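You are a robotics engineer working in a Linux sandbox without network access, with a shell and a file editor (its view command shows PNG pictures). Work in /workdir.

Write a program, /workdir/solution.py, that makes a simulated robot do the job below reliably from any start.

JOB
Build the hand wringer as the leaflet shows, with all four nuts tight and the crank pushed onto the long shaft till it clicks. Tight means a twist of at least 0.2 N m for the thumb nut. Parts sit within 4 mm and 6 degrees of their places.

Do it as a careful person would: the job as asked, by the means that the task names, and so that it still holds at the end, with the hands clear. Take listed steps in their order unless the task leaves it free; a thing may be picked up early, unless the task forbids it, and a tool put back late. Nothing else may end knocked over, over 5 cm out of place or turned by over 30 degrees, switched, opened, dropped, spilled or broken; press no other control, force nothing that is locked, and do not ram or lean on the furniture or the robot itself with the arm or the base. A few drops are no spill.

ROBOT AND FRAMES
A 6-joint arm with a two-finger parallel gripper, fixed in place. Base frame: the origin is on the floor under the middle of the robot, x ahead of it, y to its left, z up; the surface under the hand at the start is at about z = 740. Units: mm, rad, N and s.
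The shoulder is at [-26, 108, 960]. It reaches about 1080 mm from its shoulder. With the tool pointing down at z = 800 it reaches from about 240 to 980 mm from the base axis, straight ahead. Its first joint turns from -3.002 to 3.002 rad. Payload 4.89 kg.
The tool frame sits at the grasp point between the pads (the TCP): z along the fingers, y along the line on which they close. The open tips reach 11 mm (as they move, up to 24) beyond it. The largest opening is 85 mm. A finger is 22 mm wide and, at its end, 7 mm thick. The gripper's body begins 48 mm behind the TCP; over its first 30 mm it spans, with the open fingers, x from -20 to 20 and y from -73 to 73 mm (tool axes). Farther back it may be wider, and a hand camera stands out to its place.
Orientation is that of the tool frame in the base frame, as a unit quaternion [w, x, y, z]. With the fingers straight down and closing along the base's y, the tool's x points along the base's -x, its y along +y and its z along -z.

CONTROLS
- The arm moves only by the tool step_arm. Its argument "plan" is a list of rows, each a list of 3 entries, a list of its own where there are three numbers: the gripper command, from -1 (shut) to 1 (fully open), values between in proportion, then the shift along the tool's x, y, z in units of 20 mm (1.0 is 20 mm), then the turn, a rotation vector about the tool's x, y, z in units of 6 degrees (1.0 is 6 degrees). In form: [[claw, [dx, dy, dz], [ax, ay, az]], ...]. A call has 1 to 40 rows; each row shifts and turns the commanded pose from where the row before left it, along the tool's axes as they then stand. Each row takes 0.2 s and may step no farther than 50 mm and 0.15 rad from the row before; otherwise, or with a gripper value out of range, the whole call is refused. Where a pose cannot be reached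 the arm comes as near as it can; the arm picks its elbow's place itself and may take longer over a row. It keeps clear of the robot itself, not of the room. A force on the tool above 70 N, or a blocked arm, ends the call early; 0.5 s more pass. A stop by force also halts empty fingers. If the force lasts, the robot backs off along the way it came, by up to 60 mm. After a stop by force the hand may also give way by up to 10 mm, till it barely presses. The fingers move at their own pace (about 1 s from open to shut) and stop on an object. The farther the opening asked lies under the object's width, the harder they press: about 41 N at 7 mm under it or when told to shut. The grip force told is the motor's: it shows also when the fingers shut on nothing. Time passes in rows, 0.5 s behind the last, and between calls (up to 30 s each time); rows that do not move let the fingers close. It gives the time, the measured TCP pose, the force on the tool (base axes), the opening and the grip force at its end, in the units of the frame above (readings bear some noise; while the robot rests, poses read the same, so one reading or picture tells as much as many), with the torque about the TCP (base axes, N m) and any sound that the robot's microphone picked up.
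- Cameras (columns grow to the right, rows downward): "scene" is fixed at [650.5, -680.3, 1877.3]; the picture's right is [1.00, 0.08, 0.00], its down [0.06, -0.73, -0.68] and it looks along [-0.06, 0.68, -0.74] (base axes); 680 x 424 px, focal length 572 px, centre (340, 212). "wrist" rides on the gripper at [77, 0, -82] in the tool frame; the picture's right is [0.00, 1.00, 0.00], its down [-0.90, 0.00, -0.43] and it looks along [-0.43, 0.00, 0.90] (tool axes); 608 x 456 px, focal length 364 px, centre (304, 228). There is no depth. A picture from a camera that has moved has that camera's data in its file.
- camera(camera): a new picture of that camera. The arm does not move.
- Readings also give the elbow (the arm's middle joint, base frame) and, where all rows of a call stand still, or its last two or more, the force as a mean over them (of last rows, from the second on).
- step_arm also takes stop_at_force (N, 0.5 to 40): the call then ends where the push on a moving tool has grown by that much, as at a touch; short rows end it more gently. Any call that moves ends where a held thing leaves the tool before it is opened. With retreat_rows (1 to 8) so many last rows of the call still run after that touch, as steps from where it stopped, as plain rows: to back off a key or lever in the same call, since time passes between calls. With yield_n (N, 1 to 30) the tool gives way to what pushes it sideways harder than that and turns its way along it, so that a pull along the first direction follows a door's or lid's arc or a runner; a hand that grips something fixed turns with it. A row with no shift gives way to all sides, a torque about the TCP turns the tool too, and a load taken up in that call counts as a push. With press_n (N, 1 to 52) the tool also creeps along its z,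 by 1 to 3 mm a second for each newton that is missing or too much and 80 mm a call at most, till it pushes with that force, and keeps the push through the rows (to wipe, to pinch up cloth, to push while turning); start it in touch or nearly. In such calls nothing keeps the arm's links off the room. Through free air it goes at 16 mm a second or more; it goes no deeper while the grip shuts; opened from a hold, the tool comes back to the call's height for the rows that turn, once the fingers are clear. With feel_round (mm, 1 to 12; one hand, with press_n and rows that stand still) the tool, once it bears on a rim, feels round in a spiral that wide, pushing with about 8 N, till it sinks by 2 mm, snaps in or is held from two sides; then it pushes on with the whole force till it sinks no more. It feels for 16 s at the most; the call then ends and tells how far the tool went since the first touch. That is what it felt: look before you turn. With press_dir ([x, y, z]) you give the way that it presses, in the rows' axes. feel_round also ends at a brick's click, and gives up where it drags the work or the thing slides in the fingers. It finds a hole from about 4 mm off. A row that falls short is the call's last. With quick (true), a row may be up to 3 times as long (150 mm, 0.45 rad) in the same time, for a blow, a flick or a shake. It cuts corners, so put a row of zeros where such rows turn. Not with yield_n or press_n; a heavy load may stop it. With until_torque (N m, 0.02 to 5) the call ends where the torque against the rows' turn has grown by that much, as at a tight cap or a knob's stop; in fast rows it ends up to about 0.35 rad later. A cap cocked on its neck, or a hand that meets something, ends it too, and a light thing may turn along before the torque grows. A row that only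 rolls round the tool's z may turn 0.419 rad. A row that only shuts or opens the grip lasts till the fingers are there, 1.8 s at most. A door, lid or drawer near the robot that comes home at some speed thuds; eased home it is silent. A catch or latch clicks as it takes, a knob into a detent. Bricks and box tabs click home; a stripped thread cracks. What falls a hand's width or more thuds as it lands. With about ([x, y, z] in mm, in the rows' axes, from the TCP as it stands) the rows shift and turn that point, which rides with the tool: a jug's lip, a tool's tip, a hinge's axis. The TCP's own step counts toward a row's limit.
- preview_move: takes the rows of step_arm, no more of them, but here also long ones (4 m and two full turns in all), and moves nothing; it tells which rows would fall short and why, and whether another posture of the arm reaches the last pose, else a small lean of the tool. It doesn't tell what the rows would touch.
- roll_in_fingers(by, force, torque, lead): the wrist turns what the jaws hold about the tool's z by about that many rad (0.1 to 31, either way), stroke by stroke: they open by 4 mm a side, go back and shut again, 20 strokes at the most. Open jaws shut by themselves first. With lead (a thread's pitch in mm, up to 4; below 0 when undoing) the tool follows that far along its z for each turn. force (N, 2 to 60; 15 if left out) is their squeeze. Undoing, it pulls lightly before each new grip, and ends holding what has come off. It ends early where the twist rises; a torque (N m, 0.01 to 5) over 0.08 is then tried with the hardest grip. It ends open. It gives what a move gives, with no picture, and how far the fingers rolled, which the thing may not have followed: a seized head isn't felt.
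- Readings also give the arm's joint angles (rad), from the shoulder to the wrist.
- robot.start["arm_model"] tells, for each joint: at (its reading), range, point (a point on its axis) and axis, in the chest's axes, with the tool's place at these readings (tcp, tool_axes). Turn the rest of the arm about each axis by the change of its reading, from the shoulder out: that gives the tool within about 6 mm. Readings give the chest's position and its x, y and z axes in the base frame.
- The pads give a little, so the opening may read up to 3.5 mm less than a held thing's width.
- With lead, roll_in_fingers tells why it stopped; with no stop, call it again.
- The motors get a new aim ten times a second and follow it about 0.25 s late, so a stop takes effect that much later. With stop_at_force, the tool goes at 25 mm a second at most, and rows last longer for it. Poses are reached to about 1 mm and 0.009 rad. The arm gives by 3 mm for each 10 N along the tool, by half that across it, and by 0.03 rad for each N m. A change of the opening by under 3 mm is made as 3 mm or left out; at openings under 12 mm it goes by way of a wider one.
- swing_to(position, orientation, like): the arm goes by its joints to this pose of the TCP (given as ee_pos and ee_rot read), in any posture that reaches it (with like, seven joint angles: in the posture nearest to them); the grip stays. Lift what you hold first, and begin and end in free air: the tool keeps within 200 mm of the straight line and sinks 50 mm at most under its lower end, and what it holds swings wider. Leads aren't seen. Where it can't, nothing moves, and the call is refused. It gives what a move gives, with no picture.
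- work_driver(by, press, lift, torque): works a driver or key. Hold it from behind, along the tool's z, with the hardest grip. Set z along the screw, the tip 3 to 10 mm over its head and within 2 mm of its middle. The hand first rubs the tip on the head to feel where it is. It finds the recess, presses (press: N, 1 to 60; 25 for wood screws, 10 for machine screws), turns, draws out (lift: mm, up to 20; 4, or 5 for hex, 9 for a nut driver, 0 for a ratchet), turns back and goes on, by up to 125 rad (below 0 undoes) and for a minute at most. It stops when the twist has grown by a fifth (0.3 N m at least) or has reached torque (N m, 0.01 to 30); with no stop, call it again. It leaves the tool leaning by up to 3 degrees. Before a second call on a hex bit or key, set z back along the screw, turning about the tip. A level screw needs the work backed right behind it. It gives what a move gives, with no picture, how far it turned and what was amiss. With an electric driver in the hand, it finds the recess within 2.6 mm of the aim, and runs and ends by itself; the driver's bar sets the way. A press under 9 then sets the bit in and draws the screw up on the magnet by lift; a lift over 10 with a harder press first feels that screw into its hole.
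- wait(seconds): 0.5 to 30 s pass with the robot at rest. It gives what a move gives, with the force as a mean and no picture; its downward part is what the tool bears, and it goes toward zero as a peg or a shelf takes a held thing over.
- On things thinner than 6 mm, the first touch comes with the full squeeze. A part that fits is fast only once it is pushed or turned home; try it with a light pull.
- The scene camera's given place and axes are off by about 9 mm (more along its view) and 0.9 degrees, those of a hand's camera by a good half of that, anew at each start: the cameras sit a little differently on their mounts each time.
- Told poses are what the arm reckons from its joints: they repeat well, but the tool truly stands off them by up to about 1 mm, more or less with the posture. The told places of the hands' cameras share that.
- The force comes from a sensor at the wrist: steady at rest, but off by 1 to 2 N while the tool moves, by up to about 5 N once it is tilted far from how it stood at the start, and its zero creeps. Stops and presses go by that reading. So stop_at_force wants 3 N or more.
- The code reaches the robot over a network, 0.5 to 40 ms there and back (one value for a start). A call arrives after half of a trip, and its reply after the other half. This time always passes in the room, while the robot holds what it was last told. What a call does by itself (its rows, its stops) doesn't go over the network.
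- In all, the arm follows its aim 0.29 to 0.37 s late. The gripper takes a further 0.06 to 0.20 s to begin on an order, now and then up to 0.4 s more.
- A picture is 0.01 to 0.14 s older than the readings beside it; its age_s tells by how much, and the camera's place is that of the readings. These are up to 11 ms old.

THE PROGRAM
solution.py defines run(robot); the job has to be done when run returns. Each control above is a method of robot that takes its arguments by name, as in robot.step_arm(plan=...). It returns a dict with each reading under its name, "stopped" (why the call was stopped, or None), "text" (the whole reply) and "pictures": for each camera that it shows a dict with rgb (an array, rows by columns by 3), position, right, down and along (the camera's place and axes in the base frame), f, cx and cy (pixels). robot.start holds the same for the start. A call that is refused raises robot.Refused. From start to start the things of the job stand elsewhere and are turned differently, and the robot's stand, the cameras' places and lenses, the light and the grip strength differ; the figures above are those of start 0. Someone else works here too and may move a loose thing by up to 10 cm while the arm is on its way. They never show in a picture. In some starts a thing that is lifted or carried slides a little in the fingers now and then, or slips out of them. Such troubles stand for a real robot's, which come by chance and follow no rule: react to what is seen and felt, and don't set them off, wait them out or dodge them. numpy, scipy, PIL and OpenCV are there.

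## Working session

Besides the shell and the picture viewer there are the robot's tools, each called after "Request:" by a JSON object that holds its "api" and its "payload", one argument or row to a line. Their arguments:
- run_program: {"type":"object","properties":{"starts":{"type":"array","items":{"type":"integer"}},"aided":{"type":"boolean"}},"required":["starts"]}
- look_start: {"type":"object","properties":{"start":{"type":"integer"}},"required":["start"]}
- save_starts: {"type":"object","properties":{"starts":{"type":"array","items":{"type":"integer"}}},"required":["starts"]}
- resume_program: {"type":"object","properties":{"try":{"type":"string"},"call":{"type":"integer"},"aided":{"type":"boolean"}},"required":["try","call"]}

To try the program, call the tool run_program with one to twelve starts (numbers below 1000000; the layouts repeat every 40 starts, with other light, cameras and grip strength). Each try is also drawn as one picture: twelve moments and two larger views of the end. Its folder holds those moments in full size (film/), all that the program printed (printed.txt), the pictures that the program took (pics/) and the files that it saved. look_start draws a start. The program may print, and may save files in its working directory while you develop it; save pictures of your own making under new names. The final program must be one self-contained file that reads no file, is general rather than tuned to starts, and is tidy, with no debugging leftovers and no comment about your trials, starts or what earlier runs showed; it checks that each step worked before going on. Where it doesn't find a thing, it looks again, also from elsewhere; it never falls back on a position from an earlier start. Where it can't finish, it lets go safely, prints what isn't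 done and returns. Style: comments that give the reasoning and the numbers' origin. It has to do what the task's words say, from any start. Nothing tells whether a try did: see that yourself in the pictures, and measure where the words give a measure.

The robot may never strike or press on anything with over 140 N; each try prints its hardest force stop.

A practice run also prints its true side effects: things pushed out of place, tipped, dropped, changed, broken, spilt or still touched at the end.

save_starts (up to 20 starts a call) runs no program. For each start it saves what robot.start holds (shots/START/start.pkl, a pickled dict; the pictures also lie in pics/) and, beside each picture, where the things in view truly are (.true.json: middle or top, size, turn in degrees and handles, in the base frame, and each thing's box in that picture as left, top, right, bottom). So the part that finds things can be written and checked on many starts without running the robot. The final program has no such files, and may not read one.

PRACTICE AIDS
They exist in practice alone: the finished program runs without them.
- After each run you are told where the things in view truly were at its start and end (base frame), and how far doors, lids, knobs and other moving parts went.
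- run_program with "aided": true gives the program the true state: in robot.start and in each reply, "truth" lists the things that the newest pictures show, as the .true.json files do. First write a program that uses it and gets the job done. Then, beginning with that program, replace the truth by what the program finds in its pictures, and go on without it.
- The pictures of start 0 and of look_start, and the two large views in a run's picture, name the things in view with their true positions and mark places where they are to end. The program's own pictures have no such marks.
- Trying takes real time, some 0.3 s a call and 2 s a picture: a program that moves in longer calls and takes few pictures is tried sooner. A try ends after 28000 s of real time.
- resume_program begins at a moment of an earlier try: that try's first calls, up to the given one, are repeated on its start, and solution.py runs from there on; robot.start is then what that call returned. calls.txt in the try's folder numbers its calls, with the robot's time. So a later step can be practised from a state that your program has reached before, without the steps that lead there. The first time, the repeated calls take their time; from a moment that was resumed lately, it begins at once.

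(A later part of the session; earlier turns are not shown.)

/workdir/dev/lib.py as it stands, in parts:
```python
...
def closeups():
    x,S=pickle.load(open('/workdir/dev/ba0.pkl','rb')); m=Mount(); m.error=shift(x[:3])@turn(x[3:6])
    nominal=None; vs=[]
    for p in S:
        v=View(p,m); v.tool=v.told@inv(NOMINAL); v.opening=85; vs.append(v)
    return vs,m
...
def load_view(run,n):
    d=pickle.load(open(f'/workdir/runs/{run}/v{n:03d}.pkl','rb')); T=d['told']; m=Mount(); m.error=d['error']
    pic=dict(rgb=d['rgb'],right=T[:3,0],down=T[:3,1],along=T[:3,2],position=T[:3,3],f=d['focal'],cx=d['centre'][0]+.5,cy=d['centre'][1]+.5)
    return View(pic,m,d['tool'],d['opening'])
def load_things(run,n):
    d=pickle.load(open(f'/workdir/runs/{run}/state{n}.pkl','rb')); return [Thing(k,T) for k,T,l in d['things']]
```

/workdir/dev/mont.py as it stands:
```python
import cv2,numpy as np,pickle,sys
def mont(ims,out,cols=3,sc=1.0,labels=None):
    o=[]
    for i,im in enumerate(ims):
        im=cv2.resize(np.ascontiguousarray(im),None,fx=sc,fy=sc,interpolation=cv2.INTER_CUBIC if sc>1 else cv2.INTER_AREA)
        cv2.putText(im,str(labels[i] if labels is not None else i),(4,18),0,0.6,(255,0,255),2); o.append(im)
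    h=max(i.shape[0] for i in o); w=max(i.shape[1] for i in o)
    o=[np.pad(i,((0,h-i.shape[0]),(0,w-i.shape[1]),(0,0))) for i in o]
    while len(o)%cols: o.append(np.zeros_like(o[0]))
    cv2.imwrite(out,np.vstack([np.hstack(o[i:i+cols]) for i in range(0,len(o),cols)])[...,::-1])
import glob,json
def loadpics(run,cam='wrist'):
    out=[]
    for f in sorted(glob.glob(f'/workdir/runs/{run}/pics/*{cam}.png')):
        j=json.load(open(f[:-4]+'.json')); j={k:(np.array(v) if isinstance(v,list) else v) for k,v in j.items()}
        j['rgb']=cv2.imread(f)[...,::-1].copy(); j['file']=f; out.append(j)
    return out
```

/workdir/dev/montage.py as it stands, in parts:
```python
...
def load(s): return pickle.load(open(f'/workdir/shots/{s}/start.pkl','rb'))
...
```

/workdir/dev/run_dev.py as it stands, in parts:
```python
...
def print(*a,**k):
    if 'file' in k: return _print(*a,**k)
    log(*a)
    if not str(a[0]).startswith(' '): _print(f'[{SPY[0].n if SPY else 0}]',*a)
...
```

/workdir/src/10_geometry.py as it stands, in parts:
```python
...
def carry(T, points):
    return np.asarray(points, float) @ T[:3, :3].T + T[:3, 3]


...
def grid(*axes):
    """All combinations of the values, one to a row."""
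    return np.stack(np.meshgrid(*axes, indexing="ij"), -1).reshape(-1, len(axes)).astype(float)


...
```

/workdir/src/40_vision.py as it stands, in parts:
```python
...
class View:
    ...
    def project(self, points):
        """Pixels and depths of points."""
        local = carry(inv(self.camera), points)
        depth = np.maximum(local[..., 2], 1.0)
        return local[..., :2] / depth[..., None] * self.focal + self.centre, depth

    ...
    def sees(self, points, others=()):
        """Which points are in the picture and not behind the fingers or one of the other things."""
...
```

```bash
cd /workdir && dmesg 2>/dev/null | grep -i -E "oom|killed" | tail -5; echo ---; sed -n '/===== drip pan/,/STATE state1/p' runs/023_start58/log.txt | cut -c1-230 | head -50
```

```text
---
===== drip pan
  TAKE pan [358. 105.   7.] lean 12 across [0. 1. 0.] cost 0.63
#17 t43 step 11  [960.1 290.8 844.4] F [-0.5  0.3 -0.2] M [-0.05 -0.11  0.02] w 23.1 0.1  err [-0.1 -0.2 -0.1] [0.2 0.3 0.1]
#18 camera 9
      fit 9 ['crank'] 0.76 d [-0.66 -0.33 -0.09] [-0.06  0.04  0.27]
      fit 9 ['pan'] 0.76 d [-0.27 -1.05  0.09] [ 0.02 -0.01 -0.09]
#19 t45 step 6  [971.  286.3 801.4] F [-0.8  0.2 -0.5] M [-0.06 -0.22  0.  ] w 23.1 0.0  err [ 0.  -0.   0.3] [ 0.2  0.3 -0. ]
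#20 t48 step 10 {'stop_at_force': 8} [977.8 282.8 771.6] F [-0.8 -0.   0.2] M [-0.01 -0.17  0.03] w 23.1 0.1  err [ 0.3  0.1 -0.3] [ 0.2  0.3 -0. ]
#21 t49 step 1  [977.6 282.8 771.8] F [-0.3  0.2  0.6] M [-0.06 -0.06  0.  ] w 2.9 34.5  err [ 0.1  0.  -0.1] [ 0.2  0.3 -0. ]
#22 t50 step 3  [977.4 282.7 771.8] F [-0.   0.2  0.8] M [-0.01 -0.07  0.01] w 2.9 34.2  err [-0.1 -0.1 -0.1] [ 0.1  0.3 -0. ]
#23 t53 step 8  [977.2 282.3 807.2] F [-0.3  0.4 -1.2] M [-0.08 -0.03 -0.02] w 2.9 34.3  err [-0.2 -0.4  0.2] [ 0.2  0.  -0. ]
#24 t62 step 40  [ 734.4  514.  1029.9] F [ 0.2  0.1 -1.1] M [ 0.04 -0.03 -0.01] w 2.9 34.5  #25 t65 step 11  [735.  513.8 855.5] F [ 0.   0.4 -1.1] M [ 0.01 -0.09 -0.02] w 2.9 34.4  err [ 0.2 -0.1  0.3] [-0.1 -0.2  0.1]
#26 camera 10
      fit 10 ['pan'] 0.78 d [-0.57 -0.51  1.4 ] [-0.47  0.21  0.  ]
      fit 10 ['pan'] 0.66 d [ 0.17 -0.56  7.54] [-0.26 -9.59  0.07]
   MEASURE pan [-0.6 -0.5  1.4] [-0.5  0.2  0. ] 0.82
#27 t66 step 3  [734.8 514.8 856.3] F [ 0.3 -0.2 -1.2] M [ 0.08  0.01 -0.03] w 2.9 34.2  err [-0.1  0.1  0.1] [-0.1 -0.   0.1]
#28 t70 step 16 {'stop_at_force': 10} [735.3 514.6 789.2] F [ 0.3 -0.2 -0.3] M [ 0.09 -0.03 -0.01] w 2.9 34.4  err [ 0.3 -0.1 -0. ] [-0.1 -0.   0.1]
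#29 t73 step 13 {'stop_at_force': 7} [735.4 514.4 783.5] F [-0.1  0.3  1.7] M [-0.21 -0.15 -0.03] w 2.9 34.2 stopped in row 11: F err [ 0.4 -0.3 -0. ] [-0.4 -0.2  0.1]
   WIGGLE pan 1.8 2.3
#30 t79 step 26  [735.8 514.6 783.1] F [1.1 0.4 4.3] M [ 0.05 -0.05 -0.03] w 2.9 34.2  err [ 0.8 -0.1  1.3] [ 0.1 -0.1  0. ]
#31 t81 step 6 {'stop_at_force': 7} [735.8 514.6 783.1] F [-0.2 -0.3 10.6] M [ 0.07 -0.08 -0.02] w 2.9 34.0 stopped in row 6: F err [ 0.8 -0.2  0.8] [ 0.1 -0.1  0. ]
#32 t82 step 1  [735.8 514.6 783.1] F [-0.4 -0.   0.6] M [ 0.01 -0.05 -0.02] w 12.8 0.1  err [ 0.7 -0.1  0.1] [ 0.1 -0.1  0. ]
#33 t83 step 2  [735.8 514.6 783.1] F [-0.4  0.   0.5] M [ 0.03 -0.06 -0.02] w 12.8 0.2  err [ 0.5 -0.1  0. ] [ 0.1 -0.1  0. ]
#34 t85 step 9  [734.8 514.3 860.9] F [0.4 0.1 0.4] M [-0.04  0.09 -0.01] w 12.8 0.0  err [-0.1 -0.4 -0.2] [ 0.1 -0.1  0. ]
#35 camera 11
      fit 11 ['pan'] 0.81 d [-1.24  0.47 -4.02] [ 0.39 -2.87  0.04]
#36 t91 step 25  [698.5 465.3 943. ] F [-0.5 -0.3 -1. ] M [ 0.02 -0.1   0.03] w 12.8 0.0  err [ 0.  -0.  -0.7] [ 0.2  0.1 -0.1]
#37 camera 12
#38 t96 step 20  [681.1 484.2 943.4] F [ 0.5 -0.9  0.7] M [ 0.15  0.08 -0.03] w 12.8 0.1  err [ 0.3 -0.1 -0.4] [0.2 0.1 0.1]
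#39 camera 13
   check drip pan [ 1.1 -2.1  5.9] [-2.2  2.8  0.1] 0.8 views 3
not seated drip pan [ 1.1 -2.1  5.9] 3.6 0.8
#40 t100 step 11  [736.7 512.7 856.3] F [0.  0.4 0.3] M [-0.05 -0.03 -0.03] w 12.8 0.0  err [0.5 0.  0. ] [ 0.1 -0.1  0. ]
#41 t106 step 26 {'stop_at_force': 8} [737.  511.9 787.4] F [0.1 0.2 0.4] M [-0.06  0.02 -0.02] w 12.8 0.1  err [ 0.8 -0.6  0.2] [ 0.1 -0.1  0. ]
#42 t107 step 1  [737.  511.9 787.4] F [0.  0.2 0.5] M [-0.03  0.01 -0.02] w 2.9 33.9  err [ 0.6 -0.6  0.1] [ 0.1 -0.   0. ]
#43 t108 step 3  [737.  511.9 787.4] F [-0.1  0.2  0.8] M [-0.09 -0.06 -0.02] w 2.9 33.9  err [ 0.5 -0.5  0.1] [ 0.1 -0.   0. ]
#44 t112 step 16  [737.2 512.9 856.1] F [ 0.3  0.4 -1.2] M [0.01 0.03 0.  ] w 2.9 34.4  err [ 1.1  0.2 -0.1] [ 0.1 -0.2  0. ]
#45 t114 step 6  [735.3 512.  859.5] F [ 0.7 -0.3 -1.2] M [0.06 0.07 0.  ] w 2.9 34.0  err [ 1.  -0.5 -0. ] [-0.1  0.2  0.1]
#46 camera 14
      fit 14 ['pan'] 0.78 d [-0.28 -0.68  1.44] [-0.53  0.01 -0.51]
      fit 14 ['pan'] 0.6 d [ 0.65 -0.78 10.27] [ -0.53 -13.46  -0.04]
   MEASURE pan [-0.3 -0.7  1.4] [-0.5  0.  -0.5] 0.82
#47 t116 step 3  [735.5 512.  859.8] F [ 1.3 -0.6 -1.4] M [0.15 0.13 0.02] w 2.9 34.0  err [ 0.3 -0.9 -0.6] [ 0.3 -0.3  0.1]
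#48 t119 step 16 {'stop_at_force': 10} [736.4 512.8 794.6] F [ 0.2 -0.1  2.4] M [ 0.27  0.18 -0.01] w 2.9 33.9  err [ 1.2 -0.2  1.1] [0.7 0.  0. ]
#49 t122 step 14 {'stop_at_force': 7} [736.5 512.6 791. ] F [0.6 0.5 0.4] M [0.01 0.06 0.  ] w 2.9 34.4 stopped in row 9: F err [ 1.1 -0.4 -0. ] [ 0.2 -0.1  0. ]
   WIGGLE pan 1.8 5.5
#50 t128 step 26  [735.9 513.7 790.8] F [0.9 0.5 2.7] M [ 0.18  0.07 -0.05] w 2.9 34.2  err [0.7 0.7 1.4] [ 0.2 -0.3  0.1]
#51 t129 step 9 {'stop_at_force': 7} [735.8 513.7 790.8] F [-0.1 -0.1  0.9] M [ 0.03 -0.04 -0.05] w 2.9 34.2 stopped in row 5: F err [0.5 0.6 0.1] [ 0.3 -0.3  0.1]
   WIGGLE pan 2.4 5.3
```

```bash
cd /workdir && sed -n '/===== drip pan/,/STATE state1/p' runs/023_start76/log.txt | sed -e "s/{'stop_at_force': \([0-9]*\)}/s\1/" -e 's/stopped in row/STOP/' | cut -c1-170 | head -100
```

```text
===== drip pan
  TAKE pan [179. 214.   7.] lean -24 across [-0. -1. -0.] cost 0.84
#17 t48 step 12  [884.9 496.5 840. ] F [ 0.5 -1.1 -0.6] M [ 0.24  0.03 -0.03] w 23.2 0.1  err [-0.1 -0.1 -0.2] [0.1 0.1 0.1]
#18 camera 9
      fit 9 ['buffer'] 0.81 d [-0.19  0.89 -0.05] [0. 0. 0.]
      fit 9 ['pan'] 0.71 d [-0.43 -0.14  0.21] [-0.21 -0.07 -0.46]
#19 t50 step 5  [888.3 515.5 799.8] F [ 0.3 -1.1 -0.6] M [ 0.21  0.   -0.04] w 23.2 0.1  err [ 0.2 -0.2  0.2] [0.1 0.2 0.1]
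#20 t52 step 10 s8 [890.4 528.7 772.6] F [ 0.5 -1.4 -0.4] M [ 0.21  0.05 -0.01] w 23.2 0.0  err [0.7 0.2 0.1] [0.1 0.2 0.1]
#21 t54 step 1  [890.2 528.6 772.8] F [ 0.8 -1.3 -0.3] M [0.18 0.06 0.  ] w 2.8 26.9  err [0.4 0.1 0.2] [0.1 0.3 0.1]
#22 t55 step 3  [890.2 528.6 772.8] F [ 0.9 -1.   0. ] M [0.21 0.08 0.  ] w 2.8 28.1  err [0.3 0.1 0.2] [0.  0.3 0.1]
#23 t57 step 7  [889.  528.1 807.1] F [ 0.4 -1.1 -2.9] M [ 0.21  0.09 -0.05] w 2.8 26.9  err [-0.5 -0.3 -0.3] [0.1 0.3 0.1]
set down pan [ 500. -150.]
#24 t64 step 29  [863.5  44.8 807.8] F [ 0.5 -1.2 -2.1] M [ 0.17  0.1  -0.04] w 2.8 27.6  err [ 0.  -0.1 -0.2] [-0.2 -0.1  0.2]
#25 camera 10
      fit 10 ['pan'] 0.59 d [-0.75 -0.1   0.86] [-0.09 -0.1  -0.19]
      fit 10 ['pan'] 0.57 d [-13.08  -1.22  12.48] [ -0.58 -15.1   -0.63]
      fit 10 ['pan'] 0.59 d [-17.3   -1.55  15.84] [ -0.05 -23.87  -0.33]
      fit 10 ['pan'] 0.57 d [-11.53  -1.12  10.72] [-0.69 -9.12 -0.63]
      fit 10 ['pan'] 0.49 d [-11.64  -0.08   4.61] [ 0.01 -8.95 -0.62]
      fit 10 ['pan'] 0.49 d [-2.34 -0.87  4.41] [-0.4   7.66 -0.65]
      fit 10 ['pan'] 0.42 d [ 2.91  0.14 -3.35] [ 0.39  2.16 -0.04]
      fit 10 ['pan'] 0.38 d [-6.66 -1.01  7.51] [-0.87  2.49 -0.67]
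      fit 10 ['pan'] 0.7 d [ 8.77 -0.09 -7.68] [0.42 0.42 0.23]
   MEASURE pan [ 14.8  -0.1 -12.5] [ 0.4 28.4  0.3] 0.7
#26 t66 step 8 s6 [863.   48.  782.3] F [-0.3 -0.4 -3. ] M [ 0.2   0.06 -0.16] w 3.2 27.2 STOP 7: F err [ 0.1 -0.  -0.1] [ 0.1 -0.4  0.1]
#27 t68 step 1  [863.4  48.1 782.7] F [ 0.  -0.9 -2.2] M [ 0.3   0.01 -0.14] w 22.8 0.0  err [0.4 0.1 0.3] [ 0.1 -0.3  0. ]
#28 t69 step 2  [863.4  48.1 782.7] F [-0.1 -0.8 -1.8] M [ 0.27  0.   -0.14] w 22.8 0.0  err [0.3 0.1 0.2] [ 0.1 -0.3 -0. ]
#29 t70 step 5  [868.8  14.7 813.2] F [-0.1 -0.7 -2. ] M [ 0.29  0.04 -0.12] w 22.8 0.0  err [-0.4 -0.3  0.6] [ 0.2 -0.3  0. ]
  TAKE pan [ 500. -150.    0.] lean 0 across [0. 1. 0.] cost 0.0
#30 t80 step 35  [861.5  51.8 847.8] F [-0.4 -0.4 -0.1] M [ 0.09 -0.04 -0.01] w 22.8 0.0  err [ 0.  -0.2  0.3] [ 0.2 -0.4  0.3]
#31 camera 11
      fit 11 ['nut'] 0.82 d [-1.08 -0.48 -0.01] [ 0.    0.   -0.52]
      fit 11 ['pan'] 0.59 d [3.24 0.76 0.02] [ 0.    0.01 -0.82]
#32 t82 step 6  [861.4  54.9 802.9] F [ 0.  -0.4  0.4] M [0.06 0.01 0.01] w 22.8 0.1  err [-0.3  0.1  0.4] [ 0.2 -0.3 -0. ]
#33 t84 step 10 s8 [861.5  54.9 772.3] F [-0.3 -0.3  0.4] M [ 0.06 -0.03  0.02] w 22.8 0.0  err [-0.2  0.2 -0.1] [-0.1 -0.2  0. ]
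#34 t86 step 1  [861.5  54.9 772.3] F [-0.3 -0.3  0.5] M [ 0.   -0.02  0.03] w 2.8 27.4  err [-0.2  0.1 -0.1] [-0.1 -0.1  0. ]
#35 t87 step 3  [861.5  54.9 772.3] F [-0.3 -0.3  0.5] M [ 0.   -0.01  0.03] w 2.8 26.9  err [-0.2  0.1 -0.1] [-0.1 -0.1  0. ]
#36 t89 step 8  [861.5  54.5 807.3] F [-0.3 -0.4 -1.5] M [ 0.06  0.02 -0.01] w 2.8 27.0  err [-0.2 -0.2 -0.1] [ 0.2 -0.1  0. ]
#37 t99 step 40  [625.7 485.3 854.7] F [-0.2 -0.5 -1. ] M [0.04 0.01 0.  ] w 2.8 27.9  err [-0.8 -0.  -0.3] [ 0.3 -0.1  0.1]
#38 camera 12
      fit 12 ['pan'] 0.72 d [ 1.5  -0.13  2.62] [ 1.02  0.53 -0.06]
      fit 12 ['pan'] 0.67 d [1.07 0.24 4.63] [ 0.15 -1.81 -0.02]
   MEASURE pan [ 1.5 -0.1  2.6] [ 1.   0.5 -0.1] 0.76
#39 t100 step 3  [627.2 484.4 856.6] F [-0.3 -0.3 -1.1] M [ 0.   -0.03 -0.01] w 2.8 27.0  err [-0.6 -0.2 -0.3] [-0.1 -0.1 -0.2]
#40 t104 step 16 s10 [627.2 484.5 791.5] F [ 0.4 -1.8  3.7] M [0.27 0.21 0.02] w 2.8 27.4  err [-0.7 -0.1  1.3] [ 0.4  0.1 -0.1]
#41 t106 step 14 s7 [627.5 484.8 789.1] F [ 0.4 -0.1  0.8] M [0.04 0.02 0.  ] w 2.8 27.5 STOP 8: F err [-0.3  0.1 -0. ] [ 0.4  0.1 -0.1]
   WIGGLE pan 1.8 7.0
#42 t112 step 26  [628.4 484.7 788.9] F [ 1.1 -1.4  4.3] M [ 0.07 -0.07  0.  ] w 2.8 27.7  err [0.4 0.  1.6] [ 0.1 -0.3  0.1]
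#43 t114 step 11 s7 [628.3 484.7 788.9] F [-0.1  0.   0.7] M [ 0.04 -0.02 -0.01] w 2.8 27.4 STOP 6: F err [0.2 0.  0.1] [ 0.1 -0.3  0.1]
   WIGGLE pan 2.4 6.8
#44 t120 step 26  [628.2 484.8 788.7] F [ 1.5 -1.3  4.7] M [ 0.07 -0.05 -0.03] w 2.8 27.0  err [0.2 0.1 1.6] [ 0.2 -0.3  0. ]
#45 t122 step 11 s7 [628.1 484.7 788.7] F [0.3 0.1 1.2] M [ 0.02 -0.05  0.01] w 2.8 27.4 STOP 6: F err [0.1 0.  0.1] [ 0.  -0.1  0.1]
   WIGGLE pan 3.5 6.6
#46 t128 step 26  [628.  484.  788.4] F [ 1.1 -0.7  2.9] M [-0.05 -0.1   0.01] w 2.8 27.6  err [ 0.  -0.6  1.3] [ 0.1 -0.3  0. ]
#47 t129 step 11 s7 [627.9 483.9 788.4] F [0.3 0.1 1. ] M [ 0.03 -0.01  0.  ] w 2.8 27.5 STOP 6: F err [-0.1 -0.6  0.1] [ 0.2 -0.3  0. ]
#48 t133 step 16  [627.4 483.9 856.5] F [-0.4 -0.1 -1.5] M [-0.03 -0.01 -0.01] w 2.8 27.0  err [-0.5 -0.7 -0.3] [-0.  -0.3  0.1]
#49 t134 step 2  [627.3 484.  856.9] F [-0.5  0.  -1.3] M [-0.05 -0.04 -0.01] w 2.8 27.5  err [-0.6 -0.6 -0.1] [0.2 0.2 0. ]
#50 camera 13
      fit 13 ['pan'] 0.52 d [ 0.25 -0.35  1.46] [ 0.54  0.45 -0.17]
      fit 13 ['pan'] 0.5 d [-0.35 -0.2   3.7 ] [ 0.18 -0.95 -0.19]
      fit 13 ['pan'] 0.52 d [-0.38 -0.15  2.73] [ 0.05 -2.32 -0.13]
      fit 13 ['pan'] 0.5 d [ 2.11 -0.25  3.94] [ 0.27  4.33 -0.14]
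      fit 13 ['pan'] 0.42 d [-3.87 -0.11  3.03] [-0.09 -8.4  -0.06]
      fit 13 ['pan'] 0.47 d [-0.62 -0.05  1.12] [ 0.08 -2.29 -0.07]
      fit 13 ['pan'] 0.41 d [-5.34  0.01  3.5 ] [ -0.36 -14.35   0.02]
      fit 13 ['pan'] 0.46 d [1.08 0.04 1.12] [ 0.11 -0.43 -0.11]
      fit 13 ['pan'] 0.32 d [-2.11 -0.07  9.97] [ 0.05 -7.73 -0.14]
      fit 13 ['pan'] 0.46 d [0.91 0.14 1.15] [ 0.18 -0.99 -0.24]
   MEASURE pan [ 0.2 -0.3  1.5] [ 0.5  0.4 -0.2] 0.56
#51 t136 step 3  [627.7 484.7 857.8] F [-0.1 -0.3 -1.3] M [-0.03  0.01  0.  ] w 2.8 27.4  err [-0.1 -0.1 -0.2] [ 0.  -0.  -0.2]
#52 t140 step 16 s10 [627.9 484.6 790.7] F [-0.5 -0.5 -0.8] M [ 0.01 -0.03  0.01] w 2.8 27.4  err [ 0.1 -0.2 -0.3] [ 0.  -0.  -0.2]
#53 t142 step 13 s7 [627.9 484.4 788.6] F [-0.1 -0.2  0.7] M [0.09 0.08 0.  ] w 2.8 27.3 STOP 7: F err [ 0.1 -0.3 -0. ] [ 0.2  0.2 -0.2]
   WIGGLE pan 1.8 5.5
#54 t148 step 26  [628.9 484.5 788.2] F [ 1.  -1.9  4.4] M [ 0.1  -0.05  0.  ] w 2.8 27.3  err [ 1.1 -0.3  1.4] [-0.  -0.1  0.1]
#55 t152 step 9 s7 [628.8 484.5 788.2] F [ 0.  -0.3  0.4] M [ 0.09  0.   -0.01] w 2.8 27.5 STOP 6: F err [ 0.8 -0.2  0.1] [-0.1 -0.   0. ]
   WIGGLE pan 2.4 5.1
#56 t158 step 26  [628.5 484.6 788. ] F [ 1.1 -1.5  4.2] M [ 0.1  -0.07  0.  ] w 2.8 26.9  err [ 0.7 -0.2  1.6] [-0.1 -0.1 -0. ]
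#57 t160 step 9 s7 [628.4 484.6 788. ] F [ 0.3 -0.3  0.7] M [0.04 0.   0.  ] w 2.8 27.1 STOP 6: F err [ 0.5 -0.1  0.1] [-0.2 -0.1 -0. ]
   WIGGLE pan 3.5 4.9
#58 t166 step 26  [628.1 484.4 787.9] F [ 0.6 -1.8  4.6] M [ 0.07 -0.04  0.04] w 2.8 27.4  err [ 0.3 -0.4  1.7] [ 0.  -0.   0.1]
#59 t168 step 9 s7 [628.1 484.4 787.9] F [ 0.  -0.4  0.7] M [ 0.08 -0.02  0.02] w 2.8 27.2 STOP 6: F err [ 0.2 -0.3  0.1] [-0.1  0.   0. ]
#60 t172 step 17  [627.1 484.1 857.7] F [-0.6 -0.4 -1.6] M [-0.01 -0.03  0.  ] w 2.8 27.4  err [-0.7 -0.7 -0.3] [-0.2 -0.   0. ]
#61 t173 step 2  [627.  484.1 857.7] F [-0.4 -0.3 -1.5] M [-0.01 -0.02  0.  ] w 2.8 27.4  err [-0.7 -0.6 -0.3] [-0.2 -0.   0. ]
#62 camera 14
      fit 14 ['pan'] 0.62 d [ 0.6  -0.04  0.14] [ 0.07  0.21 -0.24]
      fit 14 ['pan'] 0.49 d [-0.15 -0.18  1.78] [ 0.1  -1.38 -0.13]
   MEASURE pan [ 0.6 -0.   0.1] [ 0.1  0.2 -0.2] 0.66
#63 t175 step 3  [628.4 484.4 858.2] F [-0.6 -0.4 -1.6] M [ 0.02 -0.04 -0.01] w 2.8 27.5  err [ 0.4 -0.2  0. ] [-0.1  0.1  0.3]
#64 t179 step 16 s10 [628.4 484.2 791.3] F [-0.4 -0.4 -1. ] M [ 0.01 -0.01  0.01] w 2.8 28.3  err [ 0.4 -0.3  0.1] [-0.1  0.1  0.2]
#65 t182 step 14 s7 [628.3 484.1 787.8] F [-0.2 -0.2  0.7] M [0.07 0.01 0.  ] w 2.8 27.2 STOP 9: F err [ 0.3 -0.4 -0. ] [0.  0.2 0.2]
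   WIGGLE pan 1.8 4.6
#66 t188 step 26  [628.7 483.7 787.7] F [0.7 0.2 3.6] M [ 0.1  -0.1  -0.01] w 2.8 26.9  err [ 0.7 -0.9  1.6] [ 0.1 -0.2  0.2]
#67 t190 step 8 s7 [628.6 483.7 787.7] F [-0.1 -0.2  0.6] M [0.05 0.   0.  ] w 2.8 27.2 STOP 6: F err [ 0.5 -0.7  0.1] [ 0.1 -0.1  0.2]
   WIGGLE pan 2.4 4.5
#68 t196 step 26  [628.8 483.8 787.5] F [ 1.7 -1.6  4. ] M [ 0.15  0.03 -0.04] w 2.8 27.5  err [ 0.8 -0.8  1.6] [ 0.2  0.  -0.1]
#69 t198 step 8 s7 [628.8 483.8 787.5] F [0.3 0.  0.4] M [ 0.03  0.01 -0.01] w 2.8 27.2 STOP 6: F err [ 0.7 -0.6  0.1] [ 0.1  0.  -0. ]
   WIGGLE pan 3.5 4.3
#70 t204 step 26  [628.7 484.1 787.3] F [ 1.8 -0.8  4.5] M [ 0.1  -0.02 -0.02] w 2.8 27.3  err [ 0.7 -0.5  1.6] [ 0.1  0.1 -0.2]
#71 t206 step 8 s7 [628.6 484.1 787.3] F [0.3 0.  1. ] M [0.03 0.   0.  ] w 2.8 27.5 STOP 6: F err [ 0.5 -0.4  0.1] [ 0.1  0.1 -0.2]
#72 t210 step 17  [626.8 484.  857.3] F [-0.3 -0.2 -1.6] M [-0.03 -0.01 -0.01] w 2.8 27.2  err [-1.1 -0.5 -0.5] [-0.   0.1 -0.2]
```

```bash
cd /workdir && cat dev/lib.py && ls runs/023_start76 runs/023_start58 && python - <<'E'
import cv2,numpy as np
a=[cv2.resize(cv2.imread(f'runs/023_start58/fit{n:03d}.jpg'),(760,570)) for n in (10,11)]
b=[cv2.resize(cv2.imread(f'runs/023_start76/fit{n:03d}.jpg'),(760,570)) for n in (12,14)]
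cv2.imwrite('view/a.png',np.vstack([np.hstack(a),np.hstack(b)]))
E
```

```text
import glob,pickle,sys,time,json
sys.path.insert(0,'/workdir/dev')
for f in sorted(glob.glob('/workdir/src/*.py')):
    exec(compile(open(f).read(),f,'exec'))
from mont import mont
np.set_printoptions(precision=2,suppress=True,linewidth=170)
SURVEYS=[0,3,4,6,12,13,16,26,29,30,34,37]
def load_survey(s):
    d=pickle.load(open(f'/workdir/runs/010_start{s}/survey.pkl','rb'))
    mount=Mount(); vs=[]
    for v in d['views']:
        T=v['told']
        pic=dict(rgb=v['rgb'],right=T[:3,0],down=T[:3,1],along=T[:3,2],position=T[:3,3],f=None,cx=304,cy=228)
        st=pickle.load(open(f'/workdir/shots/{s}/start.pkl','rb')) if not vs else st
        w=st['pictures']['wrist']; pic.update(f=w['f'],cx=w['cx'],cy=w['cy'])
        vs.append(View(pic,mount,v['tool'],v['opening']))
    return d['F'],vs,mount,st
def truth(s):
    out={}
    for c in ('scene','wrist'):
        j=json.load(open(f'/workdir/shots/{s}/pics/000_{c}.true.json'))
        yield j
NAMES={'lower bearing block':'lower block','middle bearing block':'middle block','upper bearing block':'upper block','rubber buffer':'buffer','thumb nut':'nut','drip pan':'pan','wringer crank':'crank'}
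def true_things(s):
    out=[]
    for j in truth(s):
        for t in j['things']:
            k=NAMES.get(t['name'],t['name'])
            if any(o[0]==k and np.linalg.norm(o[1]-t['centre'])<5 for o in out): continue
            out.append((k,np.array(t['centre']),t['yaw']))
    return out
def true_pose(k,c,yaw):
    if k in BLOCKS: return flat(c[0],c[1],740,rad(yaw+90))
    if k in ROLLERS: return flat(c[0],c[1],768,rad(yaw+90))
    return flat(c[0],c[1],740,rad(yaw))
def scatter(groups,pairs,out,lim):
    cols=[(255,0,0),(0,160,0),(0,0,255),(200,140,0),(200,0,200),(0,170,170),(0,0,0),(130,130,130),(120,60,0),(255,120,120)]
    ims=[]
    for a,b in pairs:
        im=np.full((600,600,3),255,np.uint8)
        f=lambda x,y:(int((x-lim[a][0])/(lim[a][1]-lim[a][0])*600),int(600-(y-lim[b][0])/(lim[b][1]-lim[b][0])*600))
        for g in np.arange(-3,3.1,0.5):
            cv2.line(im,f(g,-9),f(g,9),(225,225,225) if g else (150,150,150)); cv2.line(im,f(-9,g),f(9,g),(225,225,225) if g else (150,150,150))
            cv2.putText(im,str(g),(f(g,0)[0],595),0,0.4,(0,0,0)); cv2.putText(im,str(g),(2,f(0,g)[1]),0,0.4,(0,0,0))
        for i,(k,r) in enumerate(groups.items()):
            cv2.putText(im,k,(470,15+14*i),0,0.45,cols[i%10])
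            for p in r: cv2.circle(im,f(p[a],p[b]),2,cols[i%10],-1)
        ims.append(im)
    mont(ims,out,len(ims))
def overlay(view,things,sc=2,others=()):
    im=cv2.resize(view.rgb,None,fx=sc,fy=sc,interpolation=cv2.INTER_CUBIC)
    for th in things:
        c=Contour(th.model,th.T,view,[o for o in others if o is not th],0.3)
        if len(c.place):
            sure=c.pull(th.T,0.25)[1]
            for p,q in zip(c.pixels,sure):
                cv2.circle(im,tuple(np.round(((p+0.5)*sc-0.5)*16).astype(int)),12,(0,255,255) if q>0.4 else (255,0,255),-1,cv2.LINE_AA,4)
    return im
def closeups():
    x,S=pickle.load(open('/workdir/dev/ba0.pkl','rb')); m=Mount(); m.error=shift(x[:3])@turn(x[3:6])
    nominal=None; vs=[]
    for p in S:
        v=View(p,m); v.tool=v.told@inv(NOMINAL); v.opening=85; vs.append(v)
    return vs,m
_st=pickle.load(open('/workdir/shots/5/start.pkl','rb')); _w,_x,_y,_z=_st['ee_rot']
NOMINAL=inv(pose(Rotation.from_quat([_x,_y,_z,_w]).as_matrix(),_st['ee_pos']))@View(_st['pictures']['wrist']).told
def load_view(run,n):
    d=pickle.load(open(f'/workdir/runs/{run}/v{n:03d}.pkl','rb')); T=d['told']; m=Mount(); m.error=d['error']
    pic=dict(rgb=d['rgb'],right=T[:3,0],down=T[:3,1],along=T[:3,2],position=T[:3,3],f=d['focal'],cx=d['centre'][0]+.5,cy=d['centre'][1]+.5)
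    return View(pic,m,d['tool'],d['opening'])
def load_things(run,n):
    d=pickle.load(open(f'/workdir/runs/{run}/state{n}.pkl','rb')); return [Thing(k,T) for k,T,l in d['things']]
runs/023_start58:
fit009.jpg
fit010.jpg
fit011.jpg
fit014.jpg
fit015.jpg
fit016.jpg
fit017.jpg
fit018.jpg
fit019.jpg
fit020.jpg
fit021.jpg
fit022.jpg
fit023.jpg
fit024.jpg
fit025.jpg
fit026.jpg
fit027.jpg
fit028.jpg
log.txt
pics
printed.txt
solution.py
state0.pkl
state1.pkl
state2.pkl
state3.pkl
state4.pkl
state5.pkl
v001.pkl
v002.pkl
v003.pkl
v004.pkl
v005.pkl
v006.pkl
v007.pkl
v008.pkl
v009.pkl
v010.pkl
v011.pkl
v012.pkl
v013.pkl
v014.pkl
v015.pkl
v016.pkl
v017.pkl
v018.pkl
v019.pkl
v020.pkl
v021.pkl
v022.pkl
v023.pkl
v024.pkl
v025.pkl
v026.pkl
v027.pkl
v028.pkl

runs/023_start76:
fit009.jpg
fit010.jpg
fit011.jpg
fit012.jpg
fit013.jpg
fit014.jpg
fit015.jpg
fit016.jpg
fit020.jpg
fit021.jpg
fit022.jpg
fit023.jpg
fit024.jpg
fit025.jpg
fit026.jpg
fit027.jpg
log.txt
pics
printed.txt
solution.py
state0.pkl
state1.pkl
state2.pkl
v001.pkl
v002.pkl
v003.pkl
v004.pkl
v005.pkl
v006.pkl
v007.pkl
v008.pkl
v009.pkl
v010.pkl
v011.pkl
v012.pkl
v013.pkl
v014.pkl
v015.pkl
v016.pkl
v017.pkl
v018.pkl
v019.pkl
v020.pkl
v021.pkl
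v022.pkl
v023.pkl
v024.pkl
v025.pkl
v026.pkl
v027.pkl
```

View /workdir/view/a.png

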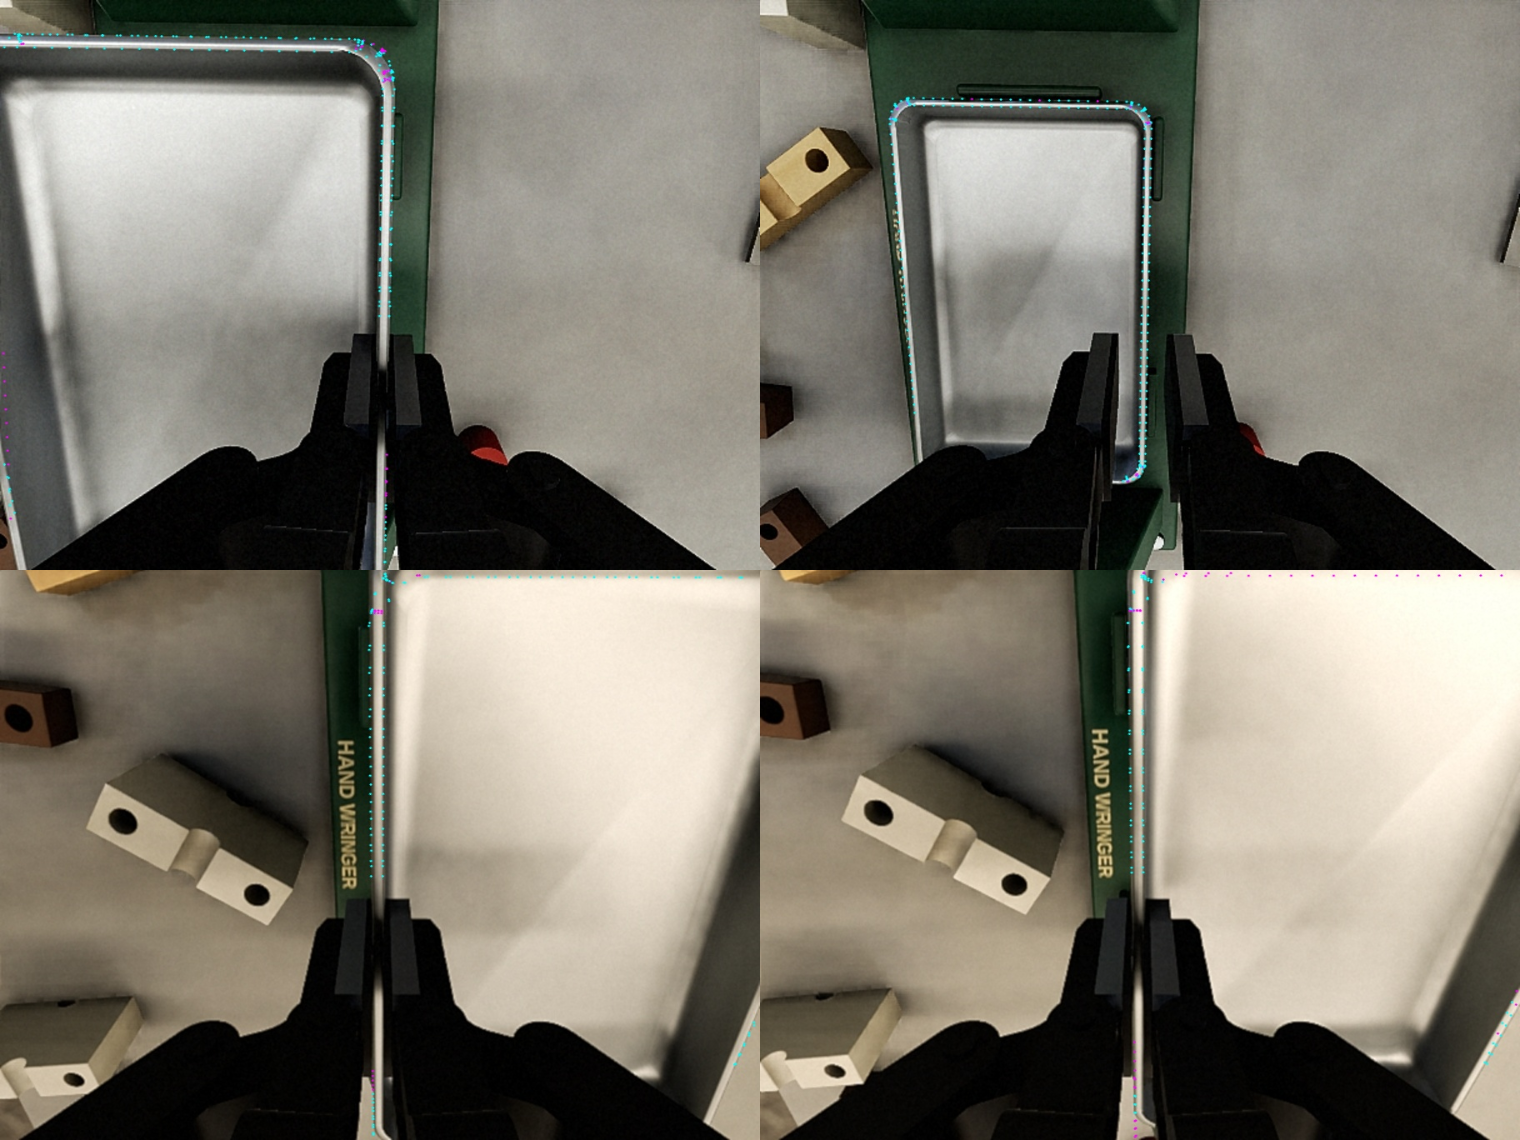

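```bash
cd /workdir && ls runs/023_start57 | grep -v -E "^(v|fit|state)[0-9]" ; ls runs/023_start57/film | head -20; grep -h "check drip pan" runs/02*/log.txt runs/01*/log.txt; for d in runs/022_* runs/023_*; do echo $d $(sed -n '/===== drip pan/,/STATE state1/p' $d/log.txt | grep -E "TAKE pan|WIGGLE|MEASURE" | cut -c1-90 | head -4 | tr '\n' ';'); done; sed -n '/===== drip pan/,/STATE state1/p' runs/023_start57/log.txt | cut -c1-170 | tail -22
```

```text
calls.txt
film
film.png
log.txt
pics
printed.txt
solution.py
state_tighten.pkl
00_0s.png
01_97s.png
02_170s.png
03_353s.png
04_772s.png
05_1057s.png
06_1471s.png
07_1825s.png
08_2497s.png
09_3407s.png
10_3783s.png
11_4289s.png
   check drip pan [1.  1.1 0.8] [-0.2 -0.1  0.3] 0.82 views 1
   check drip pan [1.7 0.5 0.3] [ 2.4 -2.2 -0.5] 0.66 views 2
   check drip pan [-0.7 -0.8  2.4] [-1.5  1.4 -0.8] 0.8 views 1
   check drip pan [ 1.1 -2.1  5.9] [-2.2  2.8  0.1] 0.8 views 3
   check drip pan [-0.2  0.3  0.4] [-0.3 -0.3 -0.4] 0.82 views 1
   check drip pan [-0.7  0.3  0.3] [0.1 0.1 0. ] 0.83 views 1
   check drip pan [ 0.  -0.6  0.9] [-0.1  0.2 -0.1] 0.81 views 1
   check drip pan [-0.8  0.1  0.7] [-0.3 -0.   0.2] 0.8 views 1
   check drip pan [ 1.1  1.5 -0.9] [ 1.8 -0.9  0.1] 0.77 views 1
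   check drip pan [0.6 0.3 1.1] [ 0.1 -0.2  0.3] 0.78 views 1
   check drip pan [ 0.5 -1.2  0.4] [ 0.2 -0.3  0.4] 0.8 views 1
runs/022_start1 TAKE pan [253. 217. 0.] lean 0 across [-0. -1. -0.] cost 0.0;
runs/022_start2 TAKE pan [343. 66. 0.] lean 0 across [-0. -1. -0.] cost 0.0;
runs/022_start3 TAKE pan [285. 214. 0.] lean -20 across [-1. -0. -0.] cost 0.55; TAKE pan [300. 130. 0.] lean -6 across [-0. -1. -0.] cost 0.1;
runs/022_start7 TAKE pan [272. 171. 0.] lean 0 across [0. 1. 0.] cost 0.0;
runs/023_start45 TAKE pan [297. 189. 0.] lean 12 across [0. 1. 0.] cost 0.21; MEASURE pan [-0.6 -0.3 0.4] [-0. -0.4 0.3] 0.84; WIGGLE pan 1.8 3.7; WIGGLE pan 2.4 3.4;
runs/023_start53 MEASURE buffer [-0.5 0.1 0.4] [-0.1 -0.3 0. ] 0.81; TAKE pan [245. 133. 7.] lean -6 across [0. 1. 0.] cost 0.52; TAKE pan [244. 137. 7.] lean 12 across [-0. -1. -0.] cost 0.63;
runs/023_start56 MEASURE upper block [-5.6 -0. 5.6] [-0. -0.3 0.1] 0.76; TAKE pan [288. 101. 0.] lean -24 across [0. 1. 0.] cost 0.92; MEASURE pan [ 1.2 -0.1 4.8] [-0.3 -3.2 -0.5] 0.67; WIGGLE pan 1.8 4.1;
runs/023_start57 TAKE pan [202. 177. 0.] lean -6 across [-0. -1. -0.] cost 0.1; MEASURE pan [-1.4 0.1 1.3] [-0.3 -0.9 -0.6] 0.76;
runs/023_start58 TAKE pan [358. 105. 7.] lean 12 across [0. 1. 0.] cost 0.63; MEASURE pan [-0.6 -0.5 1.4] [-0.5 0.2 0. ] 0.82; WIGGLE pan 1.8 2.3; MEASURE pan [-0.3 -0.7 1.4] [-0.5 0. -0.5] 0.82;
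runs/023_start61 TAKE pan [367. 97. 0.] lean -24 across [0. 1. 0.] cost 0.92; MEASURE pan [-0.1 -0.5 0.3] [ 0.1 0.1 -0. ] 0.84; WIGGLE pan 1.8 5.3;
runs/023_start62 TAKE pan [203. 195. 0.] lean -12 across [-1. -0. -0.] cost 0.41; TAKE pan [204. 197. 0.] lean -24 across [-0. -1. -0.] cost 0.42; MEASURE pan [ 1.5 1.5 -0.5] [-0.5 0.7 0.6] 0.75; TAKE pan [-550. -150. 0.] lean 0 across [-0. -1. -0.] cost 0.0;
runs/023_start66 TAKE pan [331. 172. 0.] lean -40 across [1. 0. 0.] cost 0.9; TAKE pan [332. 173. 0.] lean -40 across [1. 0. 0.] cost 0.9; MEASURE pan [ 2.3 0.6 -2.5] [0.3 1.5 0.8] 0.76; TAKE pan [350. -0. 0.] lean 0 across [-0. -1. -0.] cost 0.0;
runs/023_start69 MEASURE upper block [-1.4 -0.5 2.3] [ 0.1 -0.2 0. ] 0.84; TAKE pan [299. 104. 13.] lean 0 across [-0. -1. -0.] cost 0.84; MEASURE pan [-1.3 -0.4 -0.1] [0. 0. 0.1] 0.73;
runs/023_start70 TAKE pan [373. 49. 7.] lean 12 across [-0. -1. -0.] cost 0.63; TAKE pan [374. 50. 7.] lean 18 across [-0. -1. -0.] cost 0.73; TAKE pan [322. 20. 0.] lean -6 across [0. 1. 0.] cost 0.1; MEASURE pan [0.7 0.3 3.1] [ 0.9 1.2 -0.3] 0.8;
runs/023_start76 TAKE pan [179. 214. 7.] lean -24 across [-0. -1. -0.] cost 0.84; MEASURE pan [ 14.8 -0.1 -12.5] [ 0.4 28.4 0.3] 0.7; TAKE pan [ 500. -150. 0.] lean 0 across [0. 1. 0.] cost 0.0; MEASURE pan [ 1.5 -0.1 2.6] [ 1. 0.5 -0.1] 0.76;
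runs/023_start77 TAKE pan [247. 133. 0.] lean -30 across [1. 0. 0.] cost 0.72; MEASURE pan [ 1.1 0.4 -0.1] [0.1 0.6 0.4] 0.7; TAKE pan [-550. -175. 0.] lean 0 across [-0. -1. -0.] cost 0.0; MEASURE pan [ 0.2 -0.2 0.4] [-0. -0.2 0.1] 0.81;
      fit 9 ['buffer'] 0.83 d [-0.62 -0.08  0.06] [0.45 0.01 4.32]
      fit 9 ['pan'] 0.72 d [-1.73 -0.56  0.18] [0.02 0.   0.15]
#19 t51 step 6  [813.3 515.6 802.4] F [ 0.7 -0.5  0.4] M [0.05 0.11 0.04] w 22.5 0.1  err [ 0.2 -0.1  0.4] [-0.1 -0.1  0.2]
#20 t53 step 10 {'stop_at_force': 8} [814.8 518.5 771.7] F [-0.1  0.2  0.4] M [-0.02  0.01  0.01] w 22.5 0.1  err [ 0.4  0.  -0.3] [-0.1 -0.1  0.2]
#21 t55 step 1  [814.8 518.5 771.7] F [-0.3 -0.2  0.4] M [0.13 0.06 0.04] w 2.7 32.4  err [ 0.3  0.  -0.3] [-0.  -0.1 -0.3]
#22 t56 step 3  [814.8 518.5 771.7] F [-0.1 -0.6  0.8] M [0.12 0.   0.03] w 2.7 31.8  err [ 0.2  0.  -0.2] [-0.  -0.1 -0.2]
#23 t58 step 8  [814.5 518.7 806.5] F [ 0.1 -0.6 -1.3] M [0.12 0.09 0.04] w 2.7 32.3  err [ 0.2  0.2 -0.5] [ 0.  -0.  -0.3]
#24 t67 step 40  [623.8 555.  879.5] F [ 0.2 -0.4 -0.6] M [ 0.11 -0.02  0.02] w 2.7 32.3  #25 t69 step 4  [623.5 554.1 854.6] F [-0.1 -1.  -1. ] M [ 0.19 -0.05  0.02] w 2
#26 camera 10
      fit 10 ['pan'] 0.72 d [-1.42  0.05  1.27] [-0.34 -0.89 -0.55]
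      fit 10 ['pan'] 0.63 d [-2.91 -0.23  0.54] [-0.02 -3.8  -0.24]
   MEASURE pan [-1.4  0.1  1.3] [-0.3 -0.9 -0.6] 0.76
#27 t70 step 3  [623.8 554.9 855.2] F [-0.2 -0.9 -1.1] M [ 0.16 -0.08  0.02] w 2.7 32.1  err [ 0.6  0.3 -0.4] [-0.  -0.2 -0. ]
#28 t74 step 16 {'stop_at_force': 10} [623.1 554.4 788.2] F [-0.  -0.7 -0.3] M [ 0.07 -0.02  0.04] w 2.7 31.6  err [-0.  -0.1 -0.3] [-0.1 -0.1  0.1]
#29 t77 step 13 {'stop_at_force': 7} [622.9 554.4 780.2] F [0.7 1.2 5.3] M [-0.48  0.17  0.1 ] w 3.6 33.1  err [-0.2 -0.1  2.5] [-0.8  0.3  0.2]
#30 t80 step 1  [623.  554.2 781.2] F [ 0.4 -0.6  0.8] M [0.07 0.05 0.01] w 12.8 0.1  err [-0.1 -0.2  3. ] [-1.2  0.3  0.2]
#31 t81 step 2  [623.  554.2 781.1] F [ 0.3 -0.5  0.3] M [0.06 0.08 0.01] w 12.8 0.1  err [-0.  -0.1  2.5] [-1.1  0.2  0.1]
#32 t83 step 9  [622.7 554.3 859.1] F [-0.2 -0.6  0.3] M [ 0.07 -0.01  0.02] w 12.8 0.2  err [-0.4 -0.2 -1.3] [0.1 0.1 0.2]
#33 camera 11
      fit 11 ['pan'] 0.8 d [-0.3  -1.08 -2.33] [ 2.08 -0.05  0.66]
   check drip pan [-0.7 -0.8  2.4] [-1.5  1.4 -0.8] 0.8 views 1
STATE state1.pkl after call 33
```

```bash
cd /workdir && export OMP_NUM_THREADS=1 OPENBLAS_NUM_THREADS=1 && cat > dev/t30.py <<'E'
from lib import *
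j=json.load(open('/workdir/shots/5/pics/000_scene.true.json'))
for t in j['things']:
    if 'pan' in t['name'] or 'frame' in t['name']: print(t)
vs,m=closeups(); print(len(vs))
mont([v.rgb for v in vs],'/workdir/view/a.png',6)
E
python dev/t30.py; cat dev/mont.py; cat runs/023_start57/calls.txt | head -5
```

```text
{'name': 'drip pan', 'centre': [724.0, -697.0, 753.0], 'size': [160.0, 100.0, 26.0], 'yaw': -24.0, 'tilt': 0, 'foot_top_z': [740.0, 766.0], 'box': [457, 232, 536, 275]}
42
import cv2,numpy as np,pickle,sys
def mont(ims,out,cols=3,sc=1.0,labels=None):
    o=[]
    for i,im in enumerate(ims):
        im=cv2.resize(np.ascontiguousarray(im),None,fx=sc,fy=sc,interpolation=cv2.INTER_CUBIC if sc>1 else cv2.INTER_AREA)
        cv2.putText(im,str(labels[i] if labels is not None else i),(4,18),0,0.6,(255,0,255),2); o.append(im)
    h=max(i.shape[0] for i in o); w=max(i.shape[1] for i in o)
    o=[np.pad(i,((0,h-i.shape[0]),(0,w-i.shape[1]),(0,0))) for i in o]
    while len(o)%cols: o.append(np.zeros_like(o[0]))
    cv2.imwrite(out,np.vstack([np.hstack(o[i:i+cols]) for i in range(0,len(o),cols)])[...,::-1])
import glob,json
def loadpics(run,cam='wrist'):
    out=[]
    for f in sorted(glob.glob(f'/workdir/runs/{run}/pics/*{cam}.png')):
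        j=json.load(open(f[:-4]+'.json')); j={k:(np.array(v) if isinstance(v,list) else v) for k,v in j.items()}
        j['rgb']=cv2.imread(f)[...,::-1].copy(); j['file']=f; out.append(j)
    return out
1 4.5 s step_arm
2 4.5 s camera
3 7.8 s step_arm
4 7.8 s camera
5 11.4 s step_arm
```

```bash
cd /workdir && export OMP_NUM_THREADS=1 OPENBLAS_NUM_THREADS=1 && cat > dev/t30.py <<'E'
from lib import *
out=[];lab=[]
for run,ns in (('023_start58',range(1,11)),('023_start76',range(1,14)),('023_start66',range(1,17)),('023_start53',range(1,13)),('023_start62',range(1,15))):
    try: th=load_things(run,0)
    except Exception: continue
    F=[t for t in th if t.kind=='frame'][0]
    err=pickle.load(open(f'/workdir/runs/{run}/state0.pkl','rb'))['error']
    for n in ns:
        try: v=load_view(run,n)
        except Exception: continue
        v.mount.error=err
        for c,hs in [((s*85,0),(2,25)) for s in (-1,1)]+[((s*50,y),(16,2)) for s in (-1,1) for y in (-54.5,54.5)]:
            P=carry(F.T,grid((c[0]-hs[0],c[0]+hs[0]),(c[1]-hs[1],c[1]+hs[1]),(8,13)))
            if v.sees(P+Z*0.5,[]).all():
                px,d=v.project(P)
                out.append((d.mean(),run,n,c,v,px))
out.sort(key=lambda o:o[0]); ims=[]
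for d,run,n,c,v,px in out[:40:2]:
    m=px.mean(0); s=int(0.5*np.ptp(px,axis=0).max()+12); k=300/(2*s)
    M=np.array([[k,0,150-k*m[0]],[0,k,150-k*m[1]]])
    im=cv2.warpAffine(np.uint8(255*(v.rgb/255.)**0.55),M,(300,300),flags=cv2.INTER_CUBIC)
    for i,p in enumerate(px): cv2.circle(im,tuple(np.round((p-m)*k+150).astype(int)),1,(255,0,0) if i%2 else (255,255,0),-1)
    ims.append(im); lab.append(f'{run[-2:]} {n} {c} {d:.0f}')
mont(ims,'/workdir/view/a.png',5,labels=lab)
E
python dev/t30.py
```

```text
(no output)
```

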